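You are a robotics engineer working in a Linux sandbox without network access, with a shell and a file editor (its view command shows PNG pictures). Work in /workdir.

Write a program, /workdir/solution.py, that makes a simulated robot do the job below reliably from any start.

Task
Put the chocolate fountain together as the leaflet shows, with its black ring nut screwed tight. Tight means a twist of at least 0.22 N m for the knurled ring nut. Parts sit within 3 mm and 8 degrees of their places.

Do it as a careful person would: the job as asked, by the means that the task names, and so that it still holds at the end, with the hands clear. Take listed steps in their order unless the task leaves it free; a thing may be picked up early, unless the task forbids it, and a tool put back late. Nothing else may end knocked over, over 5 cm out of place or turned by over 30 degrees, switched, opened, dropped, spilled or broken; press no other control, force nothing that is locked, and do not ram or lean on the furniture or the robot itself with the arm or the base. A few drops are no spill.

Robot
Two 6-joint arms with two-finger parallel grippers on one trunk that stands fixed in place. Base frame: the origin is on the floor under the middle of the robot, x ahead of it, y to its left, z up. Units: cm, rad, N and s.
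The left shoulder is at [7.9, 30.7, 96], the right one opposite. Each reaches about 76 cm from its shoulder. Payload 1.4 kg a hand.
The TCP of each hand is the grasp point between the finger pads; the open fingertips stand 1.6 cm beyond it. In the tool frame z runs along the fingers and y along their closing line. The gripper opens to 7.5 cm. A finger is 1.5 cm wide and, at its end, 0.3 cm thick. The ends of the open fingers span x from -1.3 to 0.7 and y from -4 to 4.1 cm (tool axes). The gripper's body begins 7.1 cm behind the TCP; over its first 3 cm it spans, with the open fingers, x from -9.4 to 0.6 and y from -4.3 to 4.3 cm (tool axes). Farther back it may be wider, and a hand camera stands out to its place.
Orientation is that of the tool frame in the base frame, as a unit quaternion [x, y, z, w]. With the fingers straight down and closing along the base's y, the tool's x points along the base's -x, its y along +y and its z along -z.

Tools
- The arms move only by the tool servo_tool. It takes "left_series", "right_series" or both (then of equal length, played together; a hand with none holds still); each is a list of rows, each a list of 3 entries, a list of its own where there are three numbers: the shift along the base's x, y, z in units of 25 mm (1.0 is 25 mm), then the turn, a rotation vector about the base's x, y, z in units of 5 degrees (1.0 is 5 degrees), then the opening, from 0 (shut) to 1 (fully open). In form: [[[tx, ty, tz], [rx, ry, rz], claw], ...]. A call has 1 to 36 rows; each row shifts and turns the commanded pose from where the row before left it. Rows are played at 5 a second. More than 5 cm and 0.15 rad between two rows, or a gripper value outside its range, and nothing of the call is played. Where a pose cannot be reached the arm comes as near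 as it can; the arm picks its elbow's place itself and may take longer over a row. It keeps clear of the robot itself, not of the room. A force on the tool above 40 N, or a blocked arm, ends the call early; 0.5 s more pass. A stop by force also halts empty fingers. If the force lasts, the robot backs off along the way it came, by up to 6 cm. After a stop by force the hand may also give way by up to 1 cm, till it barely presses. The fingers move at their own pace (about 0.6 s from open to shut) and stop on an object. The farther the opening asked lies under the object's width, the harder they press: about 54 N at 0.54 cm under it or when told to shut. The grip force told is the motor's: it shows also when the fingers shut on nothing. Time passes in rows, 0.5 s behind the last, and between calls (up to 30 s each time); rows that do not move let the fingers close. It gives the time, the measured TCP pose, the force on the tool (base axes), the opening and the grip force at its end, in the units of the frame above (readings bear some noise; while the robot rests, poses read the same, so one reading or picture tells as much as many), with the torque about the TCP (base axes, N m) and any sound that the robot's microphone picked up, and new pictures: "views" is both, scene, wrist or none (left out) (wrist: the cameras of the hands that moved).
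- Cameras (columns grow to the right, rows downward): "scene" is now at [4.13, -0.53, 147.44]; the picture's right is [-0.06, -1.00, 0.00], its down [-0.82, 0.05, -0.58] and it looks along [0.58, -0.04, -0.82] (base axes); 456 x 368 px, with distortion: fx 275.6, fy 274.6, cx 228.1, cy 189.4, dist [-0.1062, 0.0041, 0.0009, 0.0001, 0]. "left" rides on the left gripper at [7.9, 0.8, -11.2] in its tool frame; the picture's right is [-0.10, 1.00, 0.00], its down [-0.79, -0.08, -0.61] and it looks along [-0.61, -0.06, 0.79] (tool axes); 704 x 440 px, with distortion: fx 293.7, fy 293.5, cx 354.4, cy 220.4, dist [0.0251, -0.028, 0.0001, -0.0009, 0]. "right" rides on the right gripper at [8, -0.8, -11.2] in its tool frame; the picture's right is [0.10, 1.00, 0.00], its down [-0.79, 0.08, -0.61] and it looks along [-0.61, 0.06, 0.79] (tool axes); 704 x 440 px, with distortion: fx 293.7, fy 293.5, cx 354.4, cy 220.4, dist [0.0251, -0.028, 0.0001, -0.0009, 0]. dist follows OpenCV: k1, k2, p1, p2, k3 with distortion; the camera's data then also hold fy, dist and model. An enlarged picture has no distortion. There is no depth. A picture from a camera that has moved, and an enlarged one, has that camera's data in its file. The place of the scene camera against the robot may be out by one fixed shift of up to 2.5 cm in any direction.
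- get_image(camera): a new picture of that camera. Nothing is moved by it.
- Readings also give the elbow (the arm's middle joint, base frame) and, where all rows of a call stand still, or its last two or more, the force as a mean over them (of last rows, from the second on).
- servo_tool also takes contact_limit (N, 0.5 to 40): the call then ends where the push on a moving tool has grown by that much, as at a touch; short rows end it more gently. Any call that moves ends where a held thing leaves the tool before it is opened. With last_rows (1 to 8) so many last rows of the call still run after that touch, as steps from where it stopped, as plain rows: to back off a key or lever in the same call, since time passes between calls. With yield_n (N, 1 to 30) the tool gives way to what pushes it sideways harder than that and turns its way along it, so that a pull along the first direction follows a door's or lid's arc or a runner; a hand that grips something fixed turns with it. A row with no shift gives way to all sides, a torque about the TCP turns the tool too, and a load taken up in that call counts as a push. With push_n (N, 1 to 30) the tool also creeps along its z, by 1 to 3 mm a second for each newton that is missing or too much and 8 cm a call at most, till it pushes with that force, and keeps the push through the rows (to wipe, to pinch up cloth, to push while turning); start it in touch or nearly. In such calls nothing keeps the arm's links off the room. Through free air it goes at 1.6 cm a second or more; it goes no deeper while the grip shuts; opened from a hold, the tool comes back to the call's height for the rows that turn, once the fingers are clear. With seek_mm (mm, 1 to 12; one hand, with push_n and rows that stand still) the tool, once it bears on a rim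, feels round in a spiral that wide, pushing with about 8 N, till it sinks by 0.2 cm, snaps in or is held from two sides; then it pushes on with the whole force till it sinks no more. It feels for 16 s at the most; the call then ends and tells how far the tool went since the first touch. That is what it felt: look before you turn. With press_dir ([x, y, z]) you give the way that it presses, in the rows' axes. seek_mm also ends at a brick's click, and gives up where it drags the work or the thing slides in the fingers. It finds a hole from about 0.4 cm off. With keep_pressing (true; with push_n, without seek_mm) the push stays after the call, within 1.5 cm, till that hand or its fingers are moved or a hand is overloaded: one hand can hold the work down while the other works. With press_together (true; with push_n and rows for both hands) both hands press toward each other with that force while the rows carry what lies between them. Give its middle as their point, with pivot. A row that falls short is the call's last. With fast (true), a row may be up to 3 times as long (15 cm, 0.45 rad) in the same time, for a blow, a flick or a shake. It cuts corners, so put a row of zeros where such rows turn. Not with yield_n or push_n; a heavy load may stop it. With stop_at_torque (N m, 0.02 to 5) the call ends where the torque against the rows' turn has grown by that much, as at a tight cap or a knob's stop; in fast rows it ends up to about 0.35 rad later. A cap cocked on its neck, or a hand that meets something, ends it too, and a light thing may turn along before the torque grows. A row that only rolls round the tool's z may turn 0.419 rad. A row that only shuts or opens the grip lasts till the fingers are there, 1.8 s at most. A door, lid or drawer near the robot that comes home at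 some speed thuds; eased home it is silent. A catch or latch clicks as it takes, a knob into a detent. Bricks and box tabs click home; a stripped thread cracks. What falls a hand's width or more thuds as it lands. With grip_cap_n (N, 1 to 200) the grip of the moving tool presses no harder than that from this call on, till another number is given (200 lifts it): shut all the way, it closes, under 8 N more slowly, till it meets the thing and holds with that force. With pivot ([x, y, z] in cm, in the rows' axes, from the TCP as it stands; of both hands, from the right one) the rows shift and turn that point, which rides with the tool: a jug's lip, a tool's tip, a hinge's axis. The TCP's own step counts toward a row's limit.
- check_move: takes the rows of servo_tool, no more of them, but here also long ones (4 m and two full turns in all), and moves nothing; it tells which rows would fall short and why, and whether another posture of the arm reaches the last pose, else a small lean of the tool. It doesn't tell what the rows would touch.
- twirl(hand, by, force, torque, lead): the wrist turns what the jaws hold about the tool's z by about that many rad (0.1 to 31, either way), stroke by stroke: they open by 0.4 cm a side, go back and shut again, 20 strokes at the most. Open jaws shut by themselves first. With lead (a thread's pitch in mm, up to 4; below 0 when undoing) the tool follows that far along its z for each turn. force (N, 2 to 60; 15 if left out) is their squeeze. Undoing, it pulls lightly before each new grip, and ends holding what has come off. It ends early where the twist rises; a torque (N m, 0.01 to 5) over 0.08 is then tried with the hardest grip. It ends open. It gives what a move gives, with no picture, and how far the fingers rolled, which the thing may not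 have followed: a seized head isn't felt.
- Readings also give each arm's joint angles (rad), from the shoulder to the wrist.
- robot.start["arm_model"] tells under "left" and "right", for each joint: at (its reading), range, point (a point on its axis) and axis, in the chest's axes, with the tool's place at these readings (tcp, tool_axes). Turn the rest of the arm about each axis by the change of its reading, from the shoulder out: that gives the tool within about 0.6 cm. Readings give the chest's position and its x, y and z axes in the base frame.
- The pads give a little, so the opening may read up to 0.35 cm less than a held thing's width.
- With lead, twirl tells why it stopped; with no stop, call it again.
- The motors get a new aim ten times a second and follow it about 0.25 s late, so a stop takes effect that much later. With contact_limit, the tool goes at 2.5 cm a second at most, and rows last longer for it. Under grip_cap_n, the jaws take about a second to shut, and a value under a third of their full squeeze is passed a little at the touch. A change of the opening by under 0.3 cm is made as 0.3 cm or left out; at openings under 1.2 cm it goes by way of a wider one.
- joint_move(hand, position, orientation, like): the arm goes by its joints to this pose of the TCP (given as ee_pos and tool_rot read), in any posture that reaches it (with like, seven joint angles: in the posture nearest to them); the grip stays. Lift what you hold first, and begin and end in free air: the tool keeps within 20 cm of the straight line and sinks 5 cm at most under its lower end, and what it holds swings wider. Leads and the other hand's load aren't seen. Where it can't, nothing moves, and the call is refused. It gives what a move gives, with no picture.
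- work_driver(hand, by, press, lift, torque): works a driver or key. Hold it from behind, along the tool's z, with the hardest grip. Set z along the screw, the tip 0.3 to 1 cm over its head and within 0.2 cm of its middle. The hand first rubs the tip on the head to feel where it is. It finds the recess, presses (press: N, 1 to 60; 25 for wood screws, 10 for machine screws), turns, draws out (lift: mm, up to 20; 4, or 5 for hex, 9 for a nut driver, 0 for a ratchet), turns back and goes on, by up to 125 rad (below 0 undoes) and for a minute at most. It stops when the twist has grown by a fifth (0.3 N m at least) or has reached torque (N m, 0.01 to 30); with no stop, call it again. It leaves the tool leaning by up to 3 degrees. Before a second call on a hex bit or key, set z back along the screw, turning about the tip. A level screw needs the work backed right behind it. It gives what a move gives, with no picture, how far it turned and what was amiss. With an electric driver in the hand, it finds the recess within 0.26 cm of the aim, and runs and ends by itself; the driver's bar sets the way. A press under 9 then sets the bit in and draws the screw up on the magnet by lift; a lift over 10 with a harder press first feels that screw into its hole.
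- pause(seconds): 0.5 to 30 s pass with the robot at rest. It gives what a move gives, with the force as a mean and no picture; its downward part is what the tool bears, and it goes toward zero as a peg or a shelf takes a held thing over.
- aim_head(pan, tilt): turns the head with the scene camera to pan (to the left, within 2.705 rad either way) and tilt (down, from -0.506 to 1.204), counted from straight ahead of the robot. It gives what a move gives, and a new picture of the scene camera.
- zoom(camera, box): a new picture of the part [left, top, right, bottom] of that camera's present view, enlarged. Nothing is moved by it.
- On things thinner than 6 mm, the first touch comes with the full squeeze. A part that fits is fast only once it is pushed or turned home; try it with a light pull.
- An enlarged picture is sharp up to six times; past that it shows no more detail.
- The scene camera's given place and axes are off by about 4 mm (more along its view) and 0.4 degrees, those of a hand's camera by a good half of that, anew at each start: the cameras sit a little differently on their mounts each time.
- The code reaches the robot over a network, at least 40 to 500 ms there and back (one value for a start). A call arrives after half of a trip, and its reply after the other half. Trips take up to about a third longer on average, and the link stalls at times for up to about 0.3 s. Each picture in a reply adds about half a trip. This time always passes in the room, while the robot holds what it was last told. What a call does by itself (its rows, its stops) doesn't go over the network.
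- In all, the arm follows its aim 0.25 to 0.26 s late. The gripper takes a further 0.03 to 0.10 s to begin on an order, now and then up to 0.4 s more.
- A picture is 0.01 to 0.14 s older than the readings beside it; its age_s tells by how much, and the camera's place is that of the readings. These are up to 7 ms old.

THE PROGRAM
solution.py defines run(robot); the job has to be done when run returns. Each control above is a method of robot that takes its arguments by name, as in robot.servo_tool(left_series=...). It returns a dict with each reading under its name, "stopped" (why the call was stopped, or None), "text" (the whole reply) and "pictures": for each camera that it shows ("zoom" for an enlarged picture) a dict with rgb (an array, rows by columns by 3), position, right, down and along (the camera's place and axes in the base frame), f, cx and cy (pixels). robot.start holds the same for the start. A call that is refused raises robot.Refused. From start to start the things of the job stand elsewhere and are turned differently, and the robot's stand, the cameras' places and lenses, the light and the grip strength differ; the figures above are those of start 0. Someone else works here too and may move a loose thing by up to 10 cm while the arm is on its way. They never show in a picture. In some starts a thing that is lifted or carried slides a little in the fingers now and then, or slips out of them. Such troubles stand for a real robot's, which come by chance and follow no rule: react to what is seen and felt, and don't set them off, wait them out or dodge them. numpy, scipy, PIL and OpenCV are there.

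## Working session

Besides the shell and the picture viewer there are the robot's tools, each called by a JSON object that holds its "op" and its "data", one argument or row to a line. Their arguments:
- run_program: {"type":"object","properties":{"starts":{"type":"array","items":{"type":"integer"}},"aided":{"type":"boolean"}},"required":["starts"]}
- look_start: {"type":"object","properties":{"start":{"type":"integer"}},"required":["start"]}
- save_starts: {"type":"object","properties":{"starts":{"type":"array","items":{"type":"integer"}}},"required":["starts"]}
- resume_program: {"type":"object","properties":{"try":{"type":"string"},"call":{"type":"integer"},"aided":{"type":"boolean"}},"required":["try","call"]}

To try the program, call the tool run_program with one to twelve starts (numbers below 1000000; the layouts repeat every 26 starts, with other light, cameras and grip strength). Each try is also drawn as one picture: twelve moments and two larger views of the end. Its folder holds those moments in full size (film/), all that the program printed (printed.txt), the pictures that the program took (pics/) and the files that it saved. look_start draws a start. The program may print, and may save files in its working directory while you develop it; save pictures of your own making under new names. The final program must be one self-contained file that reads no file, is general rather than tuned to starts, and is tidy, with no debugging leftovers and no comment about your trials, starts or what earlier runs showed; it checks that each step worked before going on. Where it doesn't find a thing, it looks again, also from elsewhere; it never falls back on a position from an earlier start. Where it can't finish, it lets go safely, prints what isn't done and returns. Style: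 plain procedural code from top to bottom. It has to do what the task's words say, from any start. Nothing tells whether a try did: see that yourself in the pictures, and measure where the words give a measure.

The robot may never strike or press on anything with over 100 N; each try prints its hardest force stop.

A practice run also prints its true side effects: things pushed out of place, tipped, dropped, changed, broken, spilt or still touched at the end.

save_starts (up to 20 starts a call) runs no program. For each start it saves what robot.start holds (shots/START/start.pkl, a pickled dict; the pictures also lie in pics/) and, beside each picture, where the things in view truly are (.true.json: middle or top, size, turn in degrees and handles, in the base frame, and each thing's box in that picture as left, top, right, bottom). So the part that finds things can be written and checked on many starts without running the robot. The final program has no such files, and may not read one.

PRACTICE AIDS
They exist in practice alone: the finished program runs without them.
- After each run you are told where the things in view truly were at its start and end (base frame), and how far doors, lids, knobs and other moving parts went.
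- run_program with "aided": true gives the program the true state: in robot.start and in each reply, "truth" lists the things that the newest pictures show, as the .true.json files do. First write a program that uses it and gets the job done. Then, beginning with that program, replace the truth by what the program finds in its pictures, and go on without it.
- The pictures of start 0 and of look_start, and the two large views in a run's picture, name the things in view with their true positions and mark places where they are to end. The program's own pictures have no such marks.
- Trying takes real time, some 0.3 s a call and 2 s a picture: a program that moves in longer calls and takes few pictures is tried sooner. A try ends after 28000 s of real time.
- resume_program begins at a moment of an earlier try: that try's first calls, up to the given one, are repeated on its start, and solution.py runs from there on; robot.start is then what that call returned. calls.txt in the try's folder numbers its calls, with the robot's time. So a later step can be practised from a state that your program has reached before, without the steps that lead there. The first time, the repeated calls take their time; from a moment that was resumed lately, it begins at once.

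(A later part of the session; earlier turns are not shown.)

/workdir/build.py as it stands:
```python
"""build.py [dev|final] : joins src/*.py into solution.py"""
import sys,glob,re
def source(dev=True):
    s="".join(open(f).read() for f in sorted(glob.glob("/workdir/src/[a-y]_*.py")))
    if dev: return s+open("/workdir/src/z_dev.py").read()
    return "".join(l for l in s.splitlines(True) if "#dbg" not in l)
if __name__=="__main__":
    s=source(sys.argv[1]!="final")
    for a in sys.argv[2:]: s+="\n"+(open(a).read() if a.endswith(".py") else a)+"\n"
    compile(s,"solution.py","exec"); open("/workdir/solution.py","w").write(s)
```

```bash
cd /workdir && python build.py final && wc -l solution.py && awk 'length>120' solution.py; sed -n 1,460p solution.py
```

```text
1690 solution.py
"""Put the chocolate fountain together: basin, ring nut, auger, column, three tiers, crown.

Every part is a solid of revolution whose edges are fitted to the pictures. The frame of the scene
camera serves as the world. What the hand cameras see of known parts tells how far each arm truly
lies from its readings. Lengths are in cm, angles in rad; a pose is a pair (position, rotation matrix).
"""
from itertools import combinations, product
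from types import SimpleNamespace

import cv2
import numpy as np
from scipy.spatial.transform import Rotation

UP = np.array([0.0, 0.0, 1.0])
HANDS = ("left", "right")
SIDE = {"left": 1, "right": -1}


def tier(radius):
    dome = [(radius + (2.15 - radius) * share, 0.59 + 1.89 * share, 0) for share in (1 / 3, 2 / 3)]
    return [(radius - 0.3, 0, 0), (radius, 0, 1), (radius - 0.04, 0.4, 1), *dome, (2.15, 2.29, 1), (2.15, 4.2, 1),
            (1.785, 4.2, 1), (1.785, 1.15, 0), (2.15, 0.9, 0), (2.15, 1.8, 0)]


# Half cross-sections as corners (radius, height, shows as an edge), counter-clockwise.
PROFILE = {name: np.array(corners, float) for name, corners in {
    "base": [(0, 0, 0), (7.4, 0, 0), (7.4, 5, 1), (6, 6, 1), (6, 6.2, 1), (2.24, 6.2, 0), (2.24, 8.25, 0),
             (2.09, 8.6, 1), (1.92, 8.6, 1), (1.78, 8.42, 1), (1.78, 6.2, 0), (0, 6.2, 0)],
    "basin": [(2.29, 0, 0), (4.5, 0, 0), (8.78, 1.87, 1), (8.9, 3.4, 1), (8.58, 3.4, 1), (8.49, 2.1, 1),
              (4.5, 0.39, 0), (2.29, 0.39, 1)],
    "nut": [(2.27, 0.19, 1), (2.48, 0, 0), (2.8, 0, 1), (2.8, 1.6, 1), (2.27, 1.6, 1)],
    "auger": [(0, 0, 0), (0.92, 0, 1), (0.92, 1.94, 1), (0.5, 2.3, 0), (0.5, 15.55, 0), (0.35, 15.7, 1), (0, 15.7, 0)],
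    "column": [(1.43, 0, 0), (1.75, 0.35, 0), (1.75, 4.6, 0), (2.15, 4.6, 1), (2.15, 5.02, 1), (1.75, 5.02, 0),
               (1.75, 15.8, 0), (1.44, 16.2, 1)],
    "large tier": tier(6.19),
    "medium tier": tier(5.0),
    "small tier": tier(3.91),
    "crown": [(1.78, 0.15, 1), (2.15, 0, 1), (2.15, 1.5, 1), (2.65, 2.0, 0), (2.8, 3.2, 1), (2.59, 3.2, 1),
              (1.78, 1.5, 1)],
}.items()}
HEIGHT = {name: corners[:, 1].max() for name, corners in PROFILE.items()}
RADIUS = {name: corners[:, 0].max() for name, corners in PROFILE.items()} | {"auger": 1.3}
PATTERNED = ("auger", "nut")  # the parts whose turn about their own axis shows
LOBES, LOBE_DEPTH = 12, 0.021
FLIGHT = dict(pitch=2.233, start=2.5, taper=11.7, end=14.0, thick=0.215)


class Trouble(Exception):
    """A step cannot be done."""


# ---------------------------------------------------------------- geometry

def unit(v):
    v = np.asarray(v, float)
    return v / (np.linalg.norm(v, axis=-1, keepdims=True) + 1e-12)


def turn(vector):
    return cv2.Rodrigues(np.array(vector, float))[0]


def turn_vector(matrix):
    return Rotation.from_matrix(matrix).as_rotvec()


def swing(a, b):
    """The least rotation that takes the direction a to b."""
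    axis = np.cross(a, b)
    return turn(unit(axis) * np.arctan2(np.linalg.norm(axis), np.dot(a, b)))


def angle(a, b):
    return np.arccos(np.clip(np.dot(a, b), -1, 1))


def compose(a, b):
    return a[0] + a[1] @ b[0], a[1] @ b[1]


def invert(pose):
    return -pose[0] @ pose[1], pose[1].T


def outward(pose, points):
    return points @ pose[1].T + pose[0]


def inward(pose, points):
    return (points - pose[0]) @ pose[1]


def nudge(pose, twist):
    """Shift and turn a pose in its own axes."""
    return compose(pose, (twist[:3], turn(twist[3:])))


def twist_to(a, b):
    """The nudge that takes the pose a to b."""
    return np.r_[inward(a, b[0]), turn_vector(a[1].T @ b[1])]


def shifted(pose, shift):
    return pose[0] + shift, pose[1]


def on_axis(pose, height):
    return pose[0] + height * pose[1][:, 2]


def facing(pose, heading):
    """The pose with the same place and axis whose y points, as nearly as it can, to the left of the heading."""
    z = pose[1][:, 2]
    x = unit(np.cross(ring(heading + np.pi / 2), z))
    return pose[0], np.column_stack([x, np.cross(z, x), z])


def stands(pose):
    return pose[1][2, 2] > 0.85


def way_up(pose):
    """The way in which a part is lifted: along its axis if it stands."""
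    return pose[1][:, 2] if stands(pose) else UP


def raised(pose, height):
    return shifted(pose, height * way_up(pose))


def doubt(across, along, lean, spin, height=0.0):
    """Covariance of a part's nudge, where it leans about a point at that height."""
    lever = np.eye(6)
    lever[0, 4], lever[1, 3] = -height, height
    return lever @ np.diag(np.square([across, across, along, lean, lean, spin])) @ lever.T


def ring(angles):
    return np.stack([np.cos(angles), np.sin(angles), 0 * angles], -1)


# ---------------------------------------------------------------- the arms

UPPER_ARM, FOREARM, WRIST, HAND, TCP_OFFSET = 26.4, 25.22, 7.4, 16.64, 4.39
WRIST_LIMITS = np.array([1.536, 1.536, 2.059])
PAD = np.array([-0.1, 0.0, 0.6])


def shoulder(hand):
    return np.array([6.0, 30.0 * SIDE[hand], 96.0])


def arm_chain(hand, q):
    """The places of the joints and the pose of the tool. q: bearing, shoulder, elbow, wrist pitch, yaw and roll."""
    out, across = ring(q[0]), ring(q[0] + np.pi / 2)
    pitch = q[1] + q[2] + 0.2404 + q[3]
    slopes = np.array([np.pi / 2, q[1], q[1] + q[2], pitch, pitch + np.pi / 2])[:, None]
    ways = np.sin(slopes) * out + np.cos(slopes) * UP
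    places = shoulder(hand) + np.cumsum(ways[:4] * [[2], [UPPER_ARM], [FOREARM], [WRIST]], 0)
    z = np.cos(q[4]) * ways[3] + np.sin(q[4]) * across
    x = turn(q[5] * z) @ ways[4]
    return places, (places[3] + HAND * z + TCP_OFFSET * x, np.column_stack([x, np.cross(z, x), z]))


def arm_joints(hand, tool):
    """Joint angles for a tool pose, and how much farther the arm could stretch."""
    x, z = tool[1][:, 0], tool[1][:, 2]
    wrist = tool[0] - HAND * z - TCP_OFFSET * x - shoulder(hand)
    bearing = np.arctan2(wrist[1], wrist[0])
    out, across = ring(bearing), ring(bearing + np.pi / 2)
    pitch = np.arctan2(z @ out, z[2]) % (2 * np.pi)
    r, h = wrist @ out - 2 - WRIST * np.sin(pitch), wrist[2] - WRIST * np.cos(pitch)
    elbow = np.arccos(np.clip((r * r + h * h - UPPER_ARM ** 2 - FOREARM ** 2) / (2 * UPPER_ARM * FOREARM), -1, 1))
    lift = np.arctan2(r, h) - np.arctan2(FOREARM * np.sin(elbow), UPPER_ARM + FOREARM * np.cos(elbow))
    level = np.cos(pitch) * out - np.sin(pitch) * UP
    q = np.array([bearing, lift, elbow, pitch - lift - elbow - 0.2404, np.arcsin(np.clip(z @ across, -1, 1)),
                  np.arctan2(x @ np.cross(z, level), x @ level)])
    return q, UPPER_ARM + FOREARM - np.hypot(r, h)


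def tool_axes(heading, tilt):
    """Fingers that lean from straight down toward the heading, closing on a level line."""
    return turn(heading * UP) @ turn([0, -tilt, 0]) @ np.diag([-1.0, 1, -1])


def heading_of(axes):
    return np.arctan2(-axes[0, 1], axes[1, 1])


def box(xs, ys, zs):
    return np.array([[[(x, y, z) for x in xs] for y in ys] for z in zs], float)


def hand_blocks(width):
    """The hand as eight-cornered blocks in the tool's frame: fingers, their rack, palm, wrist, motor and camera."""
    y = width / 2
    finger = np.array([[[(0, y, 1.6), (0.7, y, 1.6)], [(0, y + 0.3, 1.6), (0.7, y + 0.3, 1.6)]],
                       [[(-5.2, y, -6), (0.6, y, -7)], [(-2.5, y + 2.5, -7), (0.6, y + 2.5, -7)]]])
    return np.array([finger, finger * (1, -1, 1), box((-5.2, 0.6), (-4.6, 4.6), (-7.5, -6.3)),
                     box((-9.4, 0.6), (-4.6, 4.6), (-11, -7.1)), box((-7.6, -1.2), (-3.2, 3.2), (-20, -11)),
                     box((-15, -4.4), (-3.2, 3.2), (-20, -13.3)), box((0.6, 6.5), (-1.5, 1.5), (-13.2, -10.5)),
                     box((6.4, 9.6), (-2.4, 2.4), (-13.6, -10.2))])


def hand_points(width):
    share = np.linspace([1, 0], [0, 1], 5)
    return np.einsum("ai,bj,ck,nijkd->nabcd", share, share[::2], share, hand_blocks(width)).reshape(-1, 3)

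# ---------------------------------------------------------------- edges of the parts

def face_normals(profile):
    step = np.roll(profile, -1, 0) - profile
    return unit(np.c_[step[:, 1], -step[:, 0]])


def hidden(name, points, eye):
    """Which points the part hides from the eye (all in the part's frame)."""
    profile = PROFILE[name][:, :2]
    normal, side, ray = face_normals(profile), np.roll(profile, -1, 0) - profile, eye - points
    nr, nz, level = normal[:, :1], normal[:, 1:], (normal * profile).sum(1)[:, None]
    u, w = level - nz * points[:, 2], -nz * ray[:, 2]
    a = nr ** 2 * (ray[:, :2] ** 2).sum(1) - w * w + 1e-12
    b = nr ** 2 * (points[:, :2] * ray[:, :2]).sum(1) - u * w
    c = nr ** 2 * (points[:, :2] ** 2).sum(1) - u * u
    root = np.sqrt(np.maximum(b * b - a * c, 0))
    t = np.stack([(-b - root) / a, (-b + root) / a])
    r = np.hypot(points[:, 0] + t * ray[:, 0], points[:, 1] + t * ray[:, 1])
    z = points[:, 2] + t * ray[:, 2]
    share = ((r - profile[:, :1]) * side[:, :1] + (z - profile[:, 1:]) * side[:, 1:]) / (side ** 2).sum(1)[:, None]
    return ((t > 1e-4) & (t < 1) & (share >= 0) & (share <= 1) & (np.abs(nr * r + nz * z - level) < 2e-3)).any((0, 1))


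def flight_radius(z):
    return np.interp(z, [FLIGHT["taper"], FLIGHT["end"]], [RADIUS["auger"], 0.5]) * (z > FLIGHT["start"] - 0.2)


def behind_flight(points, eye):
    """Which points the auger's screw flight hides."""
    q = points + np.linspace(0.25, 4.5, 18)[:, None, None] * unit(eye - points)
    turns = np.unwrap(np.arctan2(q[..., 1], q[..., 0]), axis=0) / (2 * np.pi)
    phase = (q[..., 2] - FLIGHT["start"]) / FLIGHT["pitch"] - turns
    inside = np.hypot(q[..., 0], q[..., 1]) < flight_radius(q[..., 2])
    return ((np.diff(np.floor(phase), axis=0) != 0) & inside[1:]).any(0)


def edges(name, eye, step):
    """Points and tangents on the edges that the eye sees, in the part's frame."""
    profile = PROFILE[name]
    normal = face_normals(profile)
    reach, bearing = np.hypot(eye[0], eye[1]), np.arctan2(eye[1], eye[0])
    found = []
    for i, (r, z, sharp) in enumerate(profile):
        if sharp:
            e = ring(np.linspace(0, 2 * np.pi, int(np.clip(2 * np.pi * r / step, 12, 150)), endpoint=False))
            m = unit(normal[i] + normal[i - 1])
            found.append((r * e + z * UP, np.cross(UP, e), m[0] * e + m[1] * UP))
        dr, dz = profile[(i + 1) % len(profile), :2] - (r, z)
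        nr, nz = normal[i]
        count = int(min(np.hypot(dr, dz) / step, 80))
        if nr > 0.05 and count and name != "nut" and abs(nr * r + nz * (z - eye[2])) < nr * reach:
            s = (np.arange(count)[:, None] + 0.5) / count
            for e in ring(bearing + np.array([-1, 1]) * np.arccos((nr * r + nz * (z - eye[2])) / (nr * reach))):
                line = (r + s * dr) * e + (z + s * dz) * UP
                found.append(np.broadcast_arrays(line, unit(dr * e + dz * UP), nr * e + nz * UP))
    if name == "auger":
        z = np.arange(FLIGHT["start"], 13.2, max(step, 0.2) / 3.5)
        e = ring(2 * np.pi * (z - FLIGHT["start"]) / FLIGHT["pitch"])
        rim = flight_radius(z)[:, None] * e + z[:, None] * UP
        tangent = unit(np.gradient(rim, axis=0))
        for face in (-1, 1):
            seen = (((eye - rim) * e).sum(1) > 0) | (face * (eye - rim)[:, 2] > 0)
            found.append(((rim + face * FLIGHT["thick"] / 2 * UP)[seen], tangent[seen], e[seen]))
    points, tangents, normals = (np.concatenate(column) for column in zip(*found))
    seen = ~hidden(name, points + 0.02 * normals, eye)
    if name == "auger":
        seen &= ~behind_flight(points, eye)
    points, tangents = points[seen], tangents[seen]
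    if name == "nut":
        phase = LOBES * np.arctan2(points[:, 1:2], points[:, :1])
        radial = points * (1, 1, 0)
        points = points + LOBE_DEPTH * np.cos(phase) * radial
        tangents = unit(tangents - LOBE_DEPTH * LOBES * np.sin(phase) * unit(radial))
    return points, tangents


# ---------------------------------------------------------------- finding a part in a picture

def make_view(picture):
    axes = Rotation.from_matrix(np.column_stack([picture["right"], picture["down"], picture["along"]])).as_matrix()
    image = cv2.GaussianBlur(16 * np.sqrt(picture["rgb"].astype(np.float32) + 8), (0, 0), 0.8)
    return dict(pose=(np.array(picture["position"], float), axes), image=image, flow={},
                mask=np.zeros(image.shape[:2], np.uint8),
                focal=np.array([picture["f"], picture.get("fy", picture["f"])]),
                centre=np.array([picture["cx"], picture["cy"]]), dist=np.array(picture.get("dist", np.zeros(5))))


def project(view, points, pose=None):
    local = inward(pose or view["pose"], points)
    depth = np.maximum(local[..., 2], 0.5)
    x, y = local[..., 0] / depth, local[..., 1] / depth
    k1, k2, p1, p2 = view["dist"][:4]
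    if k1:
        r2 = np.minimum(x * x + y * y, 2.2)
        gain = 1 + k1 * r2 + k2 * r2 * r2
        x, y = x * gain + 2 * p1 * x * y + p2 * (r2 + 2 * x * x), y * gain + p1 * (r2 + 2 * y * y) + 2 * p2 * x * y
    return np.stack([x, y], -1) * view["focal"] + view["centre"]


def visible_edges(name, pose, view, others, spacing):
    """Edge points that show past the others (posed in the part's frame): their places, pixels and normals."""
    eye = inward(pose, view["pose"][0])
    points, tangents = edges(name, eye, spacing * np.linalg.norm(eye - HEIGHT[name] / 2 * UP) / view["focal"][0])
    world = outward(pose, points)
    pixels = project(view, world)
    seen = (pixels > 3).all(1) & (pixels < np.array(view["mask"].shape[::-1]) - 4).all(1)
    seen &= inward(view["pose"], world)[:, 2] > 3
    seen[seen] = view["mask"][pixels[seen, 1].astype(int), pixels[seen, 0].astype(int)] == 0
    for other, where in others.items():
        seen[seen] = ~hidden(other, inward(where, points[seen]), inward(where, eye))
    # A rim seen edge-on heaps its points on one line, which must not count many times over.
    seen = np.flatnonzero(seen)[np.unique(pixels[seen] // (0.7 * spacing) @ (1, 1e4), return_index=True)[1]]
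    along = unit(project(view, world[seen] + 0.01 * tangents[seen] @ pose[1].T) - pixels[seen])
    return points[seen], pixels[seen], np.c_[-along[:, 1], along[:, 0]]


def edge_flow(view, shrink):
    """Edge directions as doubled angles, so that they add up whichever side is the brighter."""
    if shrink not in view["flow"]:
        gx, gy = cv2.Sobel(view["image"], -1, 1, 0) / 8, cv2.Sobel(view["image"], -1, 0, 1) / 8
        flow = np.dstack([(gx * gx - gy * gy).mean(2), 2 * (gx * gy).mean(2)])
        flow /= (gx * gx + gy * gy).mean(2, keepdims=True) + 9
        flow[view["mask"] > 0] = 0
        view["flow"][shrink] = cv2.GaussianBlur(flow, (0, 0), 0.6 * shrink)[::shrink, ::shrink]
    return view["flow"][shrink]


def slide(name, pose, view, others, reach, shrink):
    """The best shift of the part across the picture, up to reach, and its score."""
    points, pixels, normals = visible_edges(name, pose, view, others, 3 + 1.5 * shrink)
    if len(points) < 12:
        return -1.0, pose
    depth = inward(view["pose"], outward(pose, points.mean(0)))[2]
    pad = int(min(np.ceil(reach * view["focal"][0] / depth / shrink), 150))
    cells = np.round(pixels / shrink).astype(int)
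    low, high = cells.min(0), cells.max(0) + 1
    stencil = np.zeros((high[1] - low[1], high[0] - low[0], 2), np.float32)
    np.add.at(stencil, (cells[:, 1] - low[1], cells[:, 0] - low[0]),
              np.c_[normals[:, 0] ** 2 - normals[:, 1] ** 2, 2 * normals[:, 0] * normals[:, 1]])
    flow = cv2.copyMakeBorder(edge_flow(view, shrink), pad, pad + 2, pad, pad + 2, cv2.BORDER_CONSTANT)
    score = cv2.matchTemplate(flow[low[1]:high[1] + 2 * pad, low[0]:high[0] + 2 * pad], stencil, cv2.TM_CCORR)
    best = np.array(np.unravel_index(score.argmax(), score.shape))[::-1] - pad
    shift = view["pose"][1][:, :2] @ (best * shrink * depth / view["focal"])
    return score.max() / (len(points) + 10), shifted(pose, shift)


def cross_edges(view, pixels, normals, reach):
    """Offsets and strengths of the picture's edges along each normal. The soft edges of reflections count little."""
    steps = np.arange(-reach - 4, reach + 4.1, 0.5)
    lines = pixels[:, None] + steps[:, None] * normals[:, None]
    along = np.c_[-normals[:, 1], normals[:, 0]][:, None]
    colour = sum(cv2.remap(view["image"], (lines + k * along).astype(np.float32), None, cv2.INTER_CUBIC,
                           borderMode=cv2.BORDER_REPLICATE) for k in (-4, -2, 0, 2, 4)) / 5
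    fine, broad = colour[:, 7:-5] - colour[:, 5:-7], (colour[:, 12:] - colour[:, :-12]) / 6
    slope = np.linalg.norm(fine, axis=2) / np.sqrt(3)
    sharp = np.clip(2.5 - (fine * broad).sum(2) / (slope ** 2 + 1e-6), 0, 1)[:, 1:-1]
    a, b, c = slope[:, :-2], slope[:, 1:-1], slope[:, 2:]
    peak = (b > a) & (b >= c)
    return steps[7:-7] + 0.25 * peak * (a - c) / np.minimum(a - 2 * b + c, -1e-6), peak * sharp * b * b / (b * b + 2.5)


def edge_motion(view, pose, points, pixels, normals):
    """How far each edge point moves along its normal with a nudge of the part."""
    moves = [project(view, outward(pose, points + 0.01 * way)) - pixels for way in np.eye(3)]
    pull = np.stack([(move * normals).sum(1) / 0.01 for move in moves], 1)
    return np.c_[pull, np.cross(points, pull)]


def scatter(name, pose, view, others, spread):
    """The best few of many random nudges with the covariance spread, scored on the picture's fine edges."""
    points, pixels, normals = visible_edges(name, pose, view, others, 9)
    if len(points) < 12:
        return []
    strength = cv2.GaussianBlur(cross_edges(view, pixels, normals, 30)[1], (13, 1), 2.5)
    twists = np.random.default_rng(0).multivariate_normal(np.zeros(6), spread, 40000)
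    cells = np.clip(2 * twists @ edge_motion(view, pose, points, pixels, normals).T + 61.5, 0, 122).astype(int)
    return [nudge(pose, twist) for twist in twists[np.argsort(-strength[np.arange(len(points)), cells].sum(1))[:6]]]


def refine(name, pose, view, others, guess, spread, reaches):
    """Draw the part's edges onto those of the picture, held lightly to a guess with the covariance spread."""
    prior = np.linalg.inv(spread)
    for reach in reaches:
        points, pixels, normals = visible_edges(name, pose, view, others, 5)
        if len(points) < 12:
            return dict(pose=guess, score=0.0, worst=0.0, count=0)
        offset, strength = cross_edges(view, pixels, normals, reach + 1)
        jacobian = edge_motion(view, pose, points, pixels, normals)
        twist, back, rows = np.zeros(6), twist_to(pose, guess), np.arange(len(points))
        for width in np.geomspace(reach / 2, reach / 4, 5):
            weight = strength / (1 + ((offset - (jacobian @ twist)[:, None]) / width) ** 2) ** 2
            chosen = weight.argmax(1)
            weight, target = weight[rows, chosen], offset[rows, chosen]
            weighted = jacobian.T * weight / (2 * width) ** 2
            twist = np.linalg.solve(weighted @ jacobian + prior, weighted @ target + prior @ back)
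        pose = nudge(pose, twist)
    error = np.linalg.inv(weighted @ jacobian + np.diag([1e-2] * 3 + [1.0] * 3))
    # The score of the edges that run in the worst matched direction is low where a straight line passes for a part.
    by_direction = np.linalg.solve(normals.T @ normals + 5 * np.eye(2), normals.T * weight @ normals)
    return dict(pose=pose, score=weight.sum() / (len(points) + 10), worst=np.linalg.eigvals(by_direction).real.min(),
                count=len(points), middle=points.mean(0), size=np.linalg.norm(pixels.std(0)), error=error,
                rest=error @ weighted @ (target - jacobian @ twist))


def best_fit(name, starts, view, others, guess, spread, reaches=(3, 2, 2)):
    """The best of the poses that the starts are drawn to."""
    matches = [refine(name, start, view, others, guess, 4 * spread, reaches) for start in starts]
    return max(matches, key=lambda match: (match["score"] - 0.1) * (match["count"] + 10))["pose"]


def ladder(limit, step):
    count = int(np.ceil(limit / step - 0.5))
    return np.arange(-count, count + 1) * step


def locate(name, pose, view, others, spread):
    """Search for a part round a guessed pose, as far as the covariance spread suggests."""
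    middle = on_axis(pose, HEIGHT[name] / 2)
    distance = np.linalg.norm(middle - view["pose"][0])
    sight = (middle - view["pose"][0]) / distance
    lever = pose[1] @ np.c_[np.eye(3), np.cross(np.eye(3), HEIGHT[name] / 2 * UP).T]
    wander = lever @ spread @ lever.T
    depth = 2.5 * np.sqrt(sight @ wander @ sight)
    reach = 0.1 + 2.5 * np.sqrt(np.trace(wander) - sight @ wander @ sight)
    lean, spin = 2.5 * np.sqrt(max(spread[3, 3], spread[4, 4])), 2.5 * np.sqrt(spread[5, 5])
    size = max(RADIUS[name], HEIGHT[name] / 2) * view["focal"][0] / distance
    shrink = int(np.clip(size * min(max(lean, 0.5 * depth / distance), 0.2) / 4, 2, 8))
    grain = shrink / size
    spins = {"auger": ladder(min(spin, 2.8), 0.7), "nut": ladder(min(spin, 0.2), 0.17)}.get(name, [0.0])
    rungs = ladder(lean, 3 * grain)
    tilts = [(x, y, 0) for x in rungs for y in rungs if np.hypot(x, y) < lean + 1.5 * grain]
    options = []
    for rotation in [pose[1] @ turn(tilt) @ turn(roll * UP) for tilt in tilts for roll in spins]:
        for far in ladder(depth, 2 * grain * distance):
            option = middle + far * sight - HEIGHT[name] / 2 * rotation[:, 2], rotation
            options.append(slide(name, option, view, others, reach, shrink))
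    options.sort(key=lambda option: -option[0])
    best = best_fit(name, [pose] + [option for _, option in options[:4]], view, others, pose, spread, (6, 4, 3, 2, 2))
    if name == "column":
        # Its outline is faint beside its reflections, and little of it tells its height.
        best = best_fit(name, [best] + scatter(name, pose, view, others, 2 * spread), view, others, pose, spread)
        rises = ladder(0.3 + 2.5 * np.sqrt(spread[2, 2]), 0.3) - inward(pose, best[0])[2]
        higher = [shifted(best, rise * best[1][:, 2]) for rise in rises]
        best = best_fit(name, [best] + higher, view, others, pose, spread)
    return refine(name, best, view, others, pose, 4 * spread, (3, 2, 2))


# ---------------------------------------------------------------- what is known of arms and parts

# One Kalman filter holds six joint offsets and a shift for each arm, and a nudge for each part.
SLOT = {hand: slice(9 * i, 9 * i + 9) for i, hand in enumerate(HANDS)}
```

```bash
cd /workdir && sed -n 460,900p solution.py
```

```text
SLOT = {hand: slice(9 * i, 9 * i + 9) for i, hand in enumerate(HANDS)}
SLOT |= {name: slice(18 + 6 * i, 24 + 6 * i) for i, name in enumerate(PROFILE)}
ARM_ERROR = np.array([0.03] * 6 + [0.5] * 3)
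ARM_DRIFT = np.array([0.004] * 6 + [0.07] * 3)


def new_job(robot):
    size = SLOT["crown"].stop
    job = SimpleNamespace(robot=robot, x=np.zeros(size), cov=np.zeros((size, size)), anchor={}, parent={},
                          read={}, joints={}, width={}, claw={hand: 1.0 for hand in HANDS}, lens={}, table=None,
                          calibrated=set(), spots=[], taken=None, fumbled=None, failed_at=[])
    take_readings(job, robot.start)
    job.seen_at = dict(job.joints)
    for camera, picture in robot.start["pictures"].items():
        view = make_view(picture)
        mount = compose(invert(job.read[camera]), view["pose"]) if camera in HANDS else view["pose"]
        job.lens[camera] = view | dict(pose=mount)
    doubt_world(job, 1.4)
    return job


def doubt_world(job, amount):
    """Allow for the scene camera being off by about so much, which shifts all that it sees alike."""
    shift = np.zeros((len(job.x), 3))
    for hand in HANDS:
        shift[SLOT[hand]][6:] = np.eye(3)
    for name in job.anchor:
        if job.parent[name] is None:
            shift[SLOT[name]][:3] = job.anchor[name][1].T
    job.cov += amount ** 2 * shift @ shift.T


def take_readings(job, reply):
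    job.reply = reply
    for hand in HANDS:
        job.read[hand] = np.array(reply[hand + "_ee_pos"]), Rotation.from_quat(reply[hand + "_tool_rot"]).as_matrix()
        job.joints[hand], job.width[hand] = arm_joints(hand, job.read[hand])[0], reply[hand + "_grip_width"]


def put(job, name, parent, pose, spread):
    """Start afresh with a part: its pose on its parent (a hand, the base or None) and the covariance of that."""
    job.anchor[name], job.parent[name] = pose, parent
    job.x[SLOT[name]] = job.cov[SLOT[name]] = job.cov[:, SLOT[name]] = 0
    job.cov[SLOT[name], SLOT[name]] = spread


def forget(job, name):
    del job.anchor[name], job.parent[name]


def loosen(job, name, across, along, lean, spin=0.0, height=0.0):
    """Allow for a part having moved by about so much."""
    job.cov[SLOT[name], SLOT[name]] += doubt(across, along, lean, spin, height)


def local_pose(job, name, x=None):
    return nudge(job.anchor[name], (job.x if x is None else x)[SLOT[name]])


def pose_of(job, name, x=None):
    """The true pose of a tool or a part."""
    x = job.x if x is None else x
    if name in HANDS:
        return shifted(arm_chain(name, job.joints[name] + x[SLOT[name]][:6])[1], x[SLOT[name]][6:])
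    if job.parent[name] is None:
        return local_pose(job, name, x)
    return compose(pose_of(job, job.parent[name], x), local_pose(job, name, x))


def eye_of(job, camera, x=None):
    mount = job.lens[camera]["pose"]
    return compose(pose_of(job, camera, x), mount) if camera in HANDS else mount


def read_joints(job, hand, tool):
    """The joint readings at which the tool truly has this pose, and their slack (rad, or dm left to reach)."""
    error = job.x[SLOT[hand]]
    q, spare = arm_joints(hand, shifted(tool, -error[6:]))
    q -= error[:6]
    wrist = (WRIST_LIMITS - np.abs(q[3:])).min() * np.cos(q[4])
    return q, min(spare / 10, (q[2] - 0.2) / 2, 2.7 - q[2], q[1] + 1.0, wrist)


def reading(job, hand, tool):
    """The pose that is read when the tool truly has this one."""
    return arm_chain(hand, read_joints(job, hand, tool)[0])[1]


def held_by(job, hand):
    return next((name for name, parent in job.parent.items() if parent == hand), None)


def assembly(job):
    """The base and what sits on it, from the top down."""
    return [name for name in PROFILE if name == "base" or job.parent.get(name) == "base"][::-1]


def sensitivity(job, camera, name):
    """How the part's pose before the camera changes with the filter's state."""
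    def relative(x):
        return compose(invert(eye_of(job, camera, x)), pose_of(job, name, x))

    jacobian, now = np.zeros((6, len(job.x))), relative(job.x)
    for key in {camera, name, job.parent[name]} & set(SLOT):
        for i in range(SLOT[key].start, SLOT[key].stop):
            jacobian[:, i] = twist_to(now, relative(job.x + 1e-4 * (np.arange(len(job.x)) == i))) / 1e-4
    return jacobian


def spread_of(job, camera, name):
    jacobian = sensitivity(job, camera, name)
    return jacobian @ job.cov @ jacobian.T + doubt(0.02, 0.02, 0.003, 0.003)


def sighting(match, eye, name):
    """The pose before the camera that a match gives, and its covariance with the errors that all its edges share."""
    sight = match["middle"] - inward(match["pose"], eye[0])
    error = match["error"] + doubt(0.015, 0.015, 0.004, 0.02, match["middle"][2])
    error[:3, :3] += np.outer(sight, sight) * (0.002 ** 2 + (0.25 / match["size"]) ** 2)
    if name == "auger":
        screw = np.r_[0, 0, FLIGHT["pitch"] / (2 * np.pi), 0, 0, 1]
        error += np.outer(screw, screw) * 0.2 ** 2
    if name == "column" and inward(match["pose"], eye[0])[2] < HEIGHT[name] + 2:
        error[2, 2] += 0.3 ** 2  # without its dark mouth, little tells how high it stands
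    return compose(invert(eye), nudge(match["pose"], match["rest"])), error


def absorb(job, camera, name, seen, error):
    """Update the filter with a sighting, unless it lies too far from what is known."""
    before = job.x.copy()
    for _ in range(3):
        jacobian = sensitivity(job, camera, name)
        surprise = twist_to(pose_of(job, name), compose(eye_of(job, camera), seen)) + jacobian @ (job.x - before)
        weight = np.linalg.inv(jacobian @ job.cov @ jacobian.T + error)
        gain = job.cov @ jacobian.T @ weight
        job.x = before + gain @ surprise
    if surprise @ weight @ surprise > 6 ** 2:
        job.x = before
        return False
    job.cov -= gain @ jacobian @ job.cov
    job.cov = (job.cov + job.cov.T) / 2
    return True


# ---------------------------------------------------------------- looking

def outline(name, pose):
    """Points round the rims of a part."""
    circle = ring(np.linspace(0, 2 * np.pi, 16, endpoint=False))
    corners = [(RADIUS[name], 2), (RADIUS[name], 12), (1, 0), (0.5, HEIGHT[name])] if name == "auger" else PROFILE[name]
    return outward(pose, np.concatenate([corner[0] * circle + corner[1] * UP for corner in corners]))


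def mask_arms(job, camera, view):
    cube = box((-1, 1), (-1, 1), (-1, 1)).reshape(-1, 3)
    for hand in HANDS:
        tool, blocks = pose_of(job, hand), hand_blocks(job.width[hand]).reshape(-1, 8, 3)
        shapes = [outward(tool, block[:, None] + 0.25 * cube) for block in blocks[:3 if camera == hand else None]]
        if camera != hand:
            error = job.x[SLOT[hand]]
            places = arm_chain(hand, job.joints[hand] + error[:6])[0] + error[6:]
            shapes += [places[i:i + 2, None] + 3.2 * cube for i in range(3)]
        for points in (shape.reshape(-1, 3) for shape in shapes):
            if inward(view["pose"], points)[:, 2].min() > (0 if camera == hand else 2):
                pixels = np.clip(project(view | dict(dist=np.zeros(5)) if camera == hand else view, points), -2e4, 2e4)
                cv2.fillConvexPoly(view["mask"], cv2.convexHull(pixels.astype(np.int32)), 1)


def enlarge(job, camera, corner, size):
    """An enlarged view of a part of the picture, with the arms masked out."""
    reply = job.robot.zoom(camera=camera, box=[int(round(v)) for v in np.r_[corner, corner + size]])
    view = make_view(reply["pictures"]["zoom"]) | dict(pose=eye_of(job, camera))
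    mask_arms(job, camera, view)
    return view


def snapshot(job, camera, points):
    """An enlarged view of these points; None if they lie outside the picture."""
    lens, eye = job.lens[camera], eye_of(job, camera)
    full = np.array(lens["mask"].shape[::-1])
    pixels = project(lens, points[inward(eye, points)[:, 2] > 2], eye)
    if not ((pixels > 0) & (pixels < full)).all(1).any():
        return None
    low, high = np.maximum(pixels.min(0), 0), np.minimum(pixels.max(0), full)
    size = full * np.clip(((high - low) / full).max(), 1 / 6 if camera == "scene" else 0.4, 1)
    return enlarge(job, camera, np.clip((low + high - size) / 2, 0, full - size), size)


def neighbours(job, name, eye):
    """The parts that may stand between the eye and this one, posed in its frame."""
    def cone(part):
        ray = on_axis(pose_of(job, part), HEIGHT[part] / 2) - eye
        return unit(ray), np.arctan2(np.hypot(RADIUS[part], HEIGHT[part] / 2), 0.8 * np.linalg.norm(ray))

    back, (sight, width) = invert(pose_of(job, name)), cone(name)
    return {other: compose(back, pose_of(job, other)) for other in job.anchor
            if other != name and angle(sight, cone(other)[0]) < width + cone(other)[1]}


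def look(job, camera, names, framed=None, least=0.3):
    """Take a picture of the framed parts and learn from it where the named ones are. Gives those that were found."""
    for hand in HANDS:
        # The farther an arm is from where it was last seen, the less its known errors hold.
        moved = np.linalg.norm(job.joints[hand] - job.seen_at[hand])
        job.cov[SLOT[hand], SLOT[hand]] += np.diag(ARM_DRIFT ** 2) * min(moved, 1.5)
    job.seen_at = dict(job.joints)
    points = []
    for name in framed or names:
        margin = 0.5 + 2 * np.sqrt(np.diag(spread_of(job, camera, name))[:3].max())
        points += [outline(name, pose_of(job, name)) + margin * way for way in np.r_[np.eye(3), -np.eye(3)]]
    view = snapshot(job, camera, np.concatenate(points))
    found = []
    for name in names if view else []:
        view["pose"] = eye_of(job, camera)
        others = neighbours(job, name, view["pose"][0])
        match = locate(name, pose_of(job, name), view, others, spread_of(job, camera, name))
        clear = match["score"] > least and match["count"] >= 35
        if clear and absorb(job, camera, name, *sighting(match, view["pose"], name)):
            found.append(name)
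    return found


# ---------------------------------------------------------------- moving

def distance_map(name):
    """Distance to a part's surface over its half cross-section, in cells of 1 mm from 6 cm under it."""
    free = np.ones((290, 160), np.uint8)
    cv2.fillPoly(free, [np.int32(np.round(10 * (PROFILE[name][:, :2] + (0, 6))))], 0)
    if name == "auger":
        free[80:190, :14] = 0
    if name == "base":
        free[70:100, :84] = 0
    return cv2.distanceTransform(free, cv2.DIST_L2, 5) / 10


DISTANCE = {name: distance_map(name) for name in PROFILE}


def surroundings(job, *left_out):
    return {name: pose_of(job, name) for name in job.anchor if name not in left_out and job.parent[name] not in HANDS}


def clearance(points, obstacles):
    """The least distance of the points from the parts, counted up to 6 cm."""
    least = 6.0
    for name, pose in obstacles.items():
        local = inward(pose, points)
        rows = np.clip(10 * local[:, 2] + 60.5, 0, 289).astype(int)
        columns = np.minimum(10 * np.hypot(local[:, 0], local[:, 1]) + 0.5, 159).astype(int)
        least = min(least, DISTANCE[name][rows, columns].min())
    return least


def body_clearance(job, points):
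    """The least distance of the points from the platform that the arms stand on."""
    return np.maximum(points[:, 0] - 17, points[:, 2] - job.table - 18).min()


def play(job, hand, aims, still=2, start=None, **options):
    """Run the tool through these poses, given as they are read, and let it rest. Tells whether nothing stopped it."""
    rows, last = [], start or job.read[hand]
    for aim in aims:
        shift, rotation = aim[0] - last[0], turn_vector(aim[1] @ last[1].T)
        rows.append([list(shift / 2.5), list(np.degrees(rotation) / 5), job.claw[hand]])
        last = aim
    rows += [[[0, 0, 0], [0, 0, 0], job.claw[hand]]] * still
    for first in range(0, len(rows), 36):
        take_readings(job, job.robot.servo_tool(**{hand + "_series": rows[first:first + 36]}, views="none", **options))
        if job.reply["stopped"] and not options:
            raise Trouble(f"the {hand} arm was stopped: {job.reply['stopped']}")
        if "out of reach" in job.reply["text"]:
            raise Trouble(f"the {hand} arm fell short")
        if job.reply["stopped"]:
            return False
    return True


def between(hand, a, b, pace=1.0):
    """Joint angles from a to b in steps that one row can take."""
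    tools = [arm_chain(hand, a + share * (b - a))[1] for share in np.linspace(0, 1, 7)]
    steps = np.array([twist_to(*pair) for pair in zip(tools, tools[1:])])
    rows = 6 * max(np.linalg.norm(steps[:, :3], axis=1).max() / 3.2, np.linalg.norm(steps[:, 3:], axis=1).max() / 0.11)
    return list(np.linspace(a, b, int(np.ceil(rows / pace + 1e-6)) + 1)[1:])


def glide(job, hand, tool, start=None, pace=0.4, **options):
    """Move the tool straight to a true pose; with a start, by the step from there, wherever the tool stands."""
    start = start or pose_of(job, hand)
    twist = twist_to(start, tool)
    count = int(np.ceil(max(np.linalg.norm(twist[:3]) / 3.2, np.linalg.norm(twist[3:]) / 0.11) / pace + 1e-6))
    path = [read_joints(job, hand, nudge(start, twist * i / count)) for i in range(count + 1)]
    if min(slack for _, slack in path[1:]) < 0.01:
        raise Trouble(f"the {hand} arm cannot reach there")
    aims = [arm_chain(hand, q)[1] for q, _ in path]
    return play(job, hand, aims[1:], start=aims[0], **options)


def settle(job, hand, tool, within=0.12):
    """Move to a true pose and take out what the soft joints leave over."""
    for again in range(3):
        error = twist_to(pose_of(job, hand), tool)
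        if again and np.linalg.norm(error[:3]) > 1.6:
            raise Trouble(f"something is in the way of the {hand} hand")
        if np.linalg.norm(error[:3]) < within and np.linalg.norm(error[3:]) < within / 8:
            return
        glide(job, hand, tool)


def within_reach(job, hand, tools):
    """The first of these poses that the tool can take."""
    for tool in tools:
        if read_joints(job, hand, tool)[1] > 0.04:
            return tool
    raise Trouble(f"the {hand} arm cannot reach there")


def set_claw(job, hand, width):
    job.claw[hand] = float(np.clip(width / 7.5, 0, 1))
    play(job, hand, [], 4)


def way_out(job, hand, tool, height):
    """Joint angles that lift the tool to a height and draw it back from the leaflet behind the base."""
    inwards = unit((shoulder(hand) - tool[0]) * (1, 1, 0))
    rise = max(height - tool[0][2], 0)
    while rise > 0 and read_joints(job, hand, shifted(tool, rise * UP))[1] < 0.05:
        rise -= 1
    path = [shifted(tool, max(rise, 0) * share * UP) for share in (0.5, 1)]
    limit = pose_of(job, "base")[0][0] + 12
    for back in range(0, 30):
        via = shifted(tool, max(height - tool[0][2], 0) * UP + back * inwards)
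        if via[0][0] < limit and read_joints(job, hand, via)[1] > 0.05:
            path.append(via)
            break
    return [read_joints(job, hand, pose)[0] for pose in path]


def travel(job, hand, tool):
    """Take the tool to a true pose on the lowest way that keeps it and its load clear of everything.

    If the way straight up passes too close to the fountain, it begins with a step aside.
    """
    goal, slack = read_joints(job, hand, tool)
    if slack < 0.01:
        raise Trouble(f"the {hand} arm cannot reach there")
    load, error, obstacles = held_by(job, hand), job.x[SLOT[hand]], surroundings(job)
    points = np.concatenate([hand_points(job.width[hand])] + ([outline(load, local_pose(job, load))] if load else []))

    def room(q):
        world = outward(shifted(arm_chain(hand, q + error[:6])[1], error[6:]), points)
        return min(clearance(world, obstacles), world[:, 2].min() - job.table - 2, body_clearance(job, world))

    start = pose_of(job, hand)
    ends, routes = (room(job.joints[hand]), room(goal)), []
    aside = shifted(start, 4 * unit((start[0] - pose_of(job, "base")[0]) * (1, 1, 0)))
    firsts = [start] + [aside] * int(read_joints(job, hand, aside)[1] > 0.05)
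    for first, height in product(firsts, min(start[0][2], tool[0][2]) + np.arange(0, 40, 4)):
        stops = [job.joints[hand], read_joints(job, hand, first)[0], *way_out(job, hand, first, height),
                 *way_out(job, hand, tool, height)[::-1], goal]
        legs = [(a, b) for a, b in zip(stops, stops[1:]) if np.abs(a - b).max() > 1e-4]
        path = [q for a, b in legs for q in between(hand, a, b, 0.8 if load else 1)]
        tools = [arm_chain(hand, q)[1] for q in path or [goal]]
        wanted = [min(4, *(have + 0.4 * np.linalg.norm(aim[0] - end[0]) for have, end in
                           zip(ends, (job.read[hand], tools[-1])))) for aim in tools]
        short = max(want - room(q) for want, q in zip(wanted, path or [goal]))
        routes.append((short + (first is aside), short, tools))
        if short < 0.5:
            break
    _, short, tools = min(routes, key=lambda route: route[0])
    if short > 2.5:
        raise Trouble(f"no free way for the {hand} arm")
    play(job, hand, tools)


def park_pose(hand):
    return np.array([16.0, 58.0 * SIDE[hand], 105.0]), tool_axes(1.2 * SIDE[hand], 0.35)


def park(job, hand):
    """Take a hand out of the scene camera's view, but keep a load over the table, where it came from."""
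    if held_by(job, hand):
        travel(job, hand, within_reach(job, hand, [shifted(job.taken, rise * UP) for rise in (8, 5, 3)]))
    elif np.linalg.norm(pose_of(job, hand)[0] - park_pose(hand)[0]) > 8:
        travel(job, hand, park_pose(hand))


def unfold(job):
    """From the start, swing both arms out of the scene camera's view."""
    for hand in HANDS:
        path = between(hand, job.joints[hand], arm_joints(hand, park_pose(hand))[0])
        play(job, hand, [arm_chain(hand, q)[1] for q in path])


# ---------------------------------------------------------------- searching the table

# The tilt of each part's axis when it lies on its side.
LYING = {"auger": 1.57, "column": 1.61, "large tier": 2.38, "medium tier": 2.21, "small tier": 2.0, "crown": 1.33}


def leans(tilt, count):
    return [turn(tilt * way) for way in ring(np.arange(count) * 2 * np.pi / count)]


def stances(name, effort):
    """Ways a part may rest, the more the greater the effort: upright, propped on the edge of a board, fallen over."""
    tall = HEIGHT[name] > 8
    propped = [] if tall else leans(0.18, 6) + leans(0.36, 12) if effort else leans(0.27, 6) * (name != "basin")
    fallen = leans(np.pi, 1) + leans(LYING[name], 48 if tall else 18) if effort > 1 and name in LYING else []
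    return [np.eye(3)] + propped + fallen


def spots_near(middle, radius):
    """A grid of places within reach of an arm."""
    spots = [middle + (x, y, 0) for x in ladder(radius, 6) for y in ladder(radius, 6) if np.hypot(x, y) < radius + 3]
    return np.array([spot for spot in spots
                     if spot[0] > 17 and min(np.hypot(*(spot - shoulder(hand))[:2]) for hand in HANDS) < 80])


def survey(job, camera, spots):
    """Enlarged views that together show what stands on these spots."""
    lens, eye, views = job.lens[camera], eye_of(job, camera), []
    low, high = project(lens, spots - (7, 0, 0), eye), project(lens, spots + (4, 0, 16), eye)
    full = np.array(lens["mask"].shape[::-1])
    pixels = np.clip(np.concatenate([low, high, low + 20, low - 20]), 0, full)
    size, first, last = full / (3 if camera == "scene" else 1.6), pixels.min(0), pixels.max(0)
    counts = np.ceil(np.maximum(last - first - size, 0) / (0.62 * size)).astype(int) + 1
    for x in np.linspace(first[0], last[0] - size[0], counts[0]):
        for y in np.linspace(first[1], last[1] - size[1], counts[1]):
            views.append(enlarge(job, camera, np.clip((x, y), 0, full - size), size))
    return views


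def best_view(views, point):
    return min(views, key=lambda view: np.abs(project(view, point) / view["mask"].shape[::-1] - 0.5).max())


def resting(name, rotation, spot):
    """The pose of a part that has this rotation, its middle over the spot and its lowest point level with it."""
    place = -HEIGHT[name] / 2 * rotation[:, 2]
    return spot + place - outline(name, (place, rotation))[:, 2].min() * UP, rotation
```

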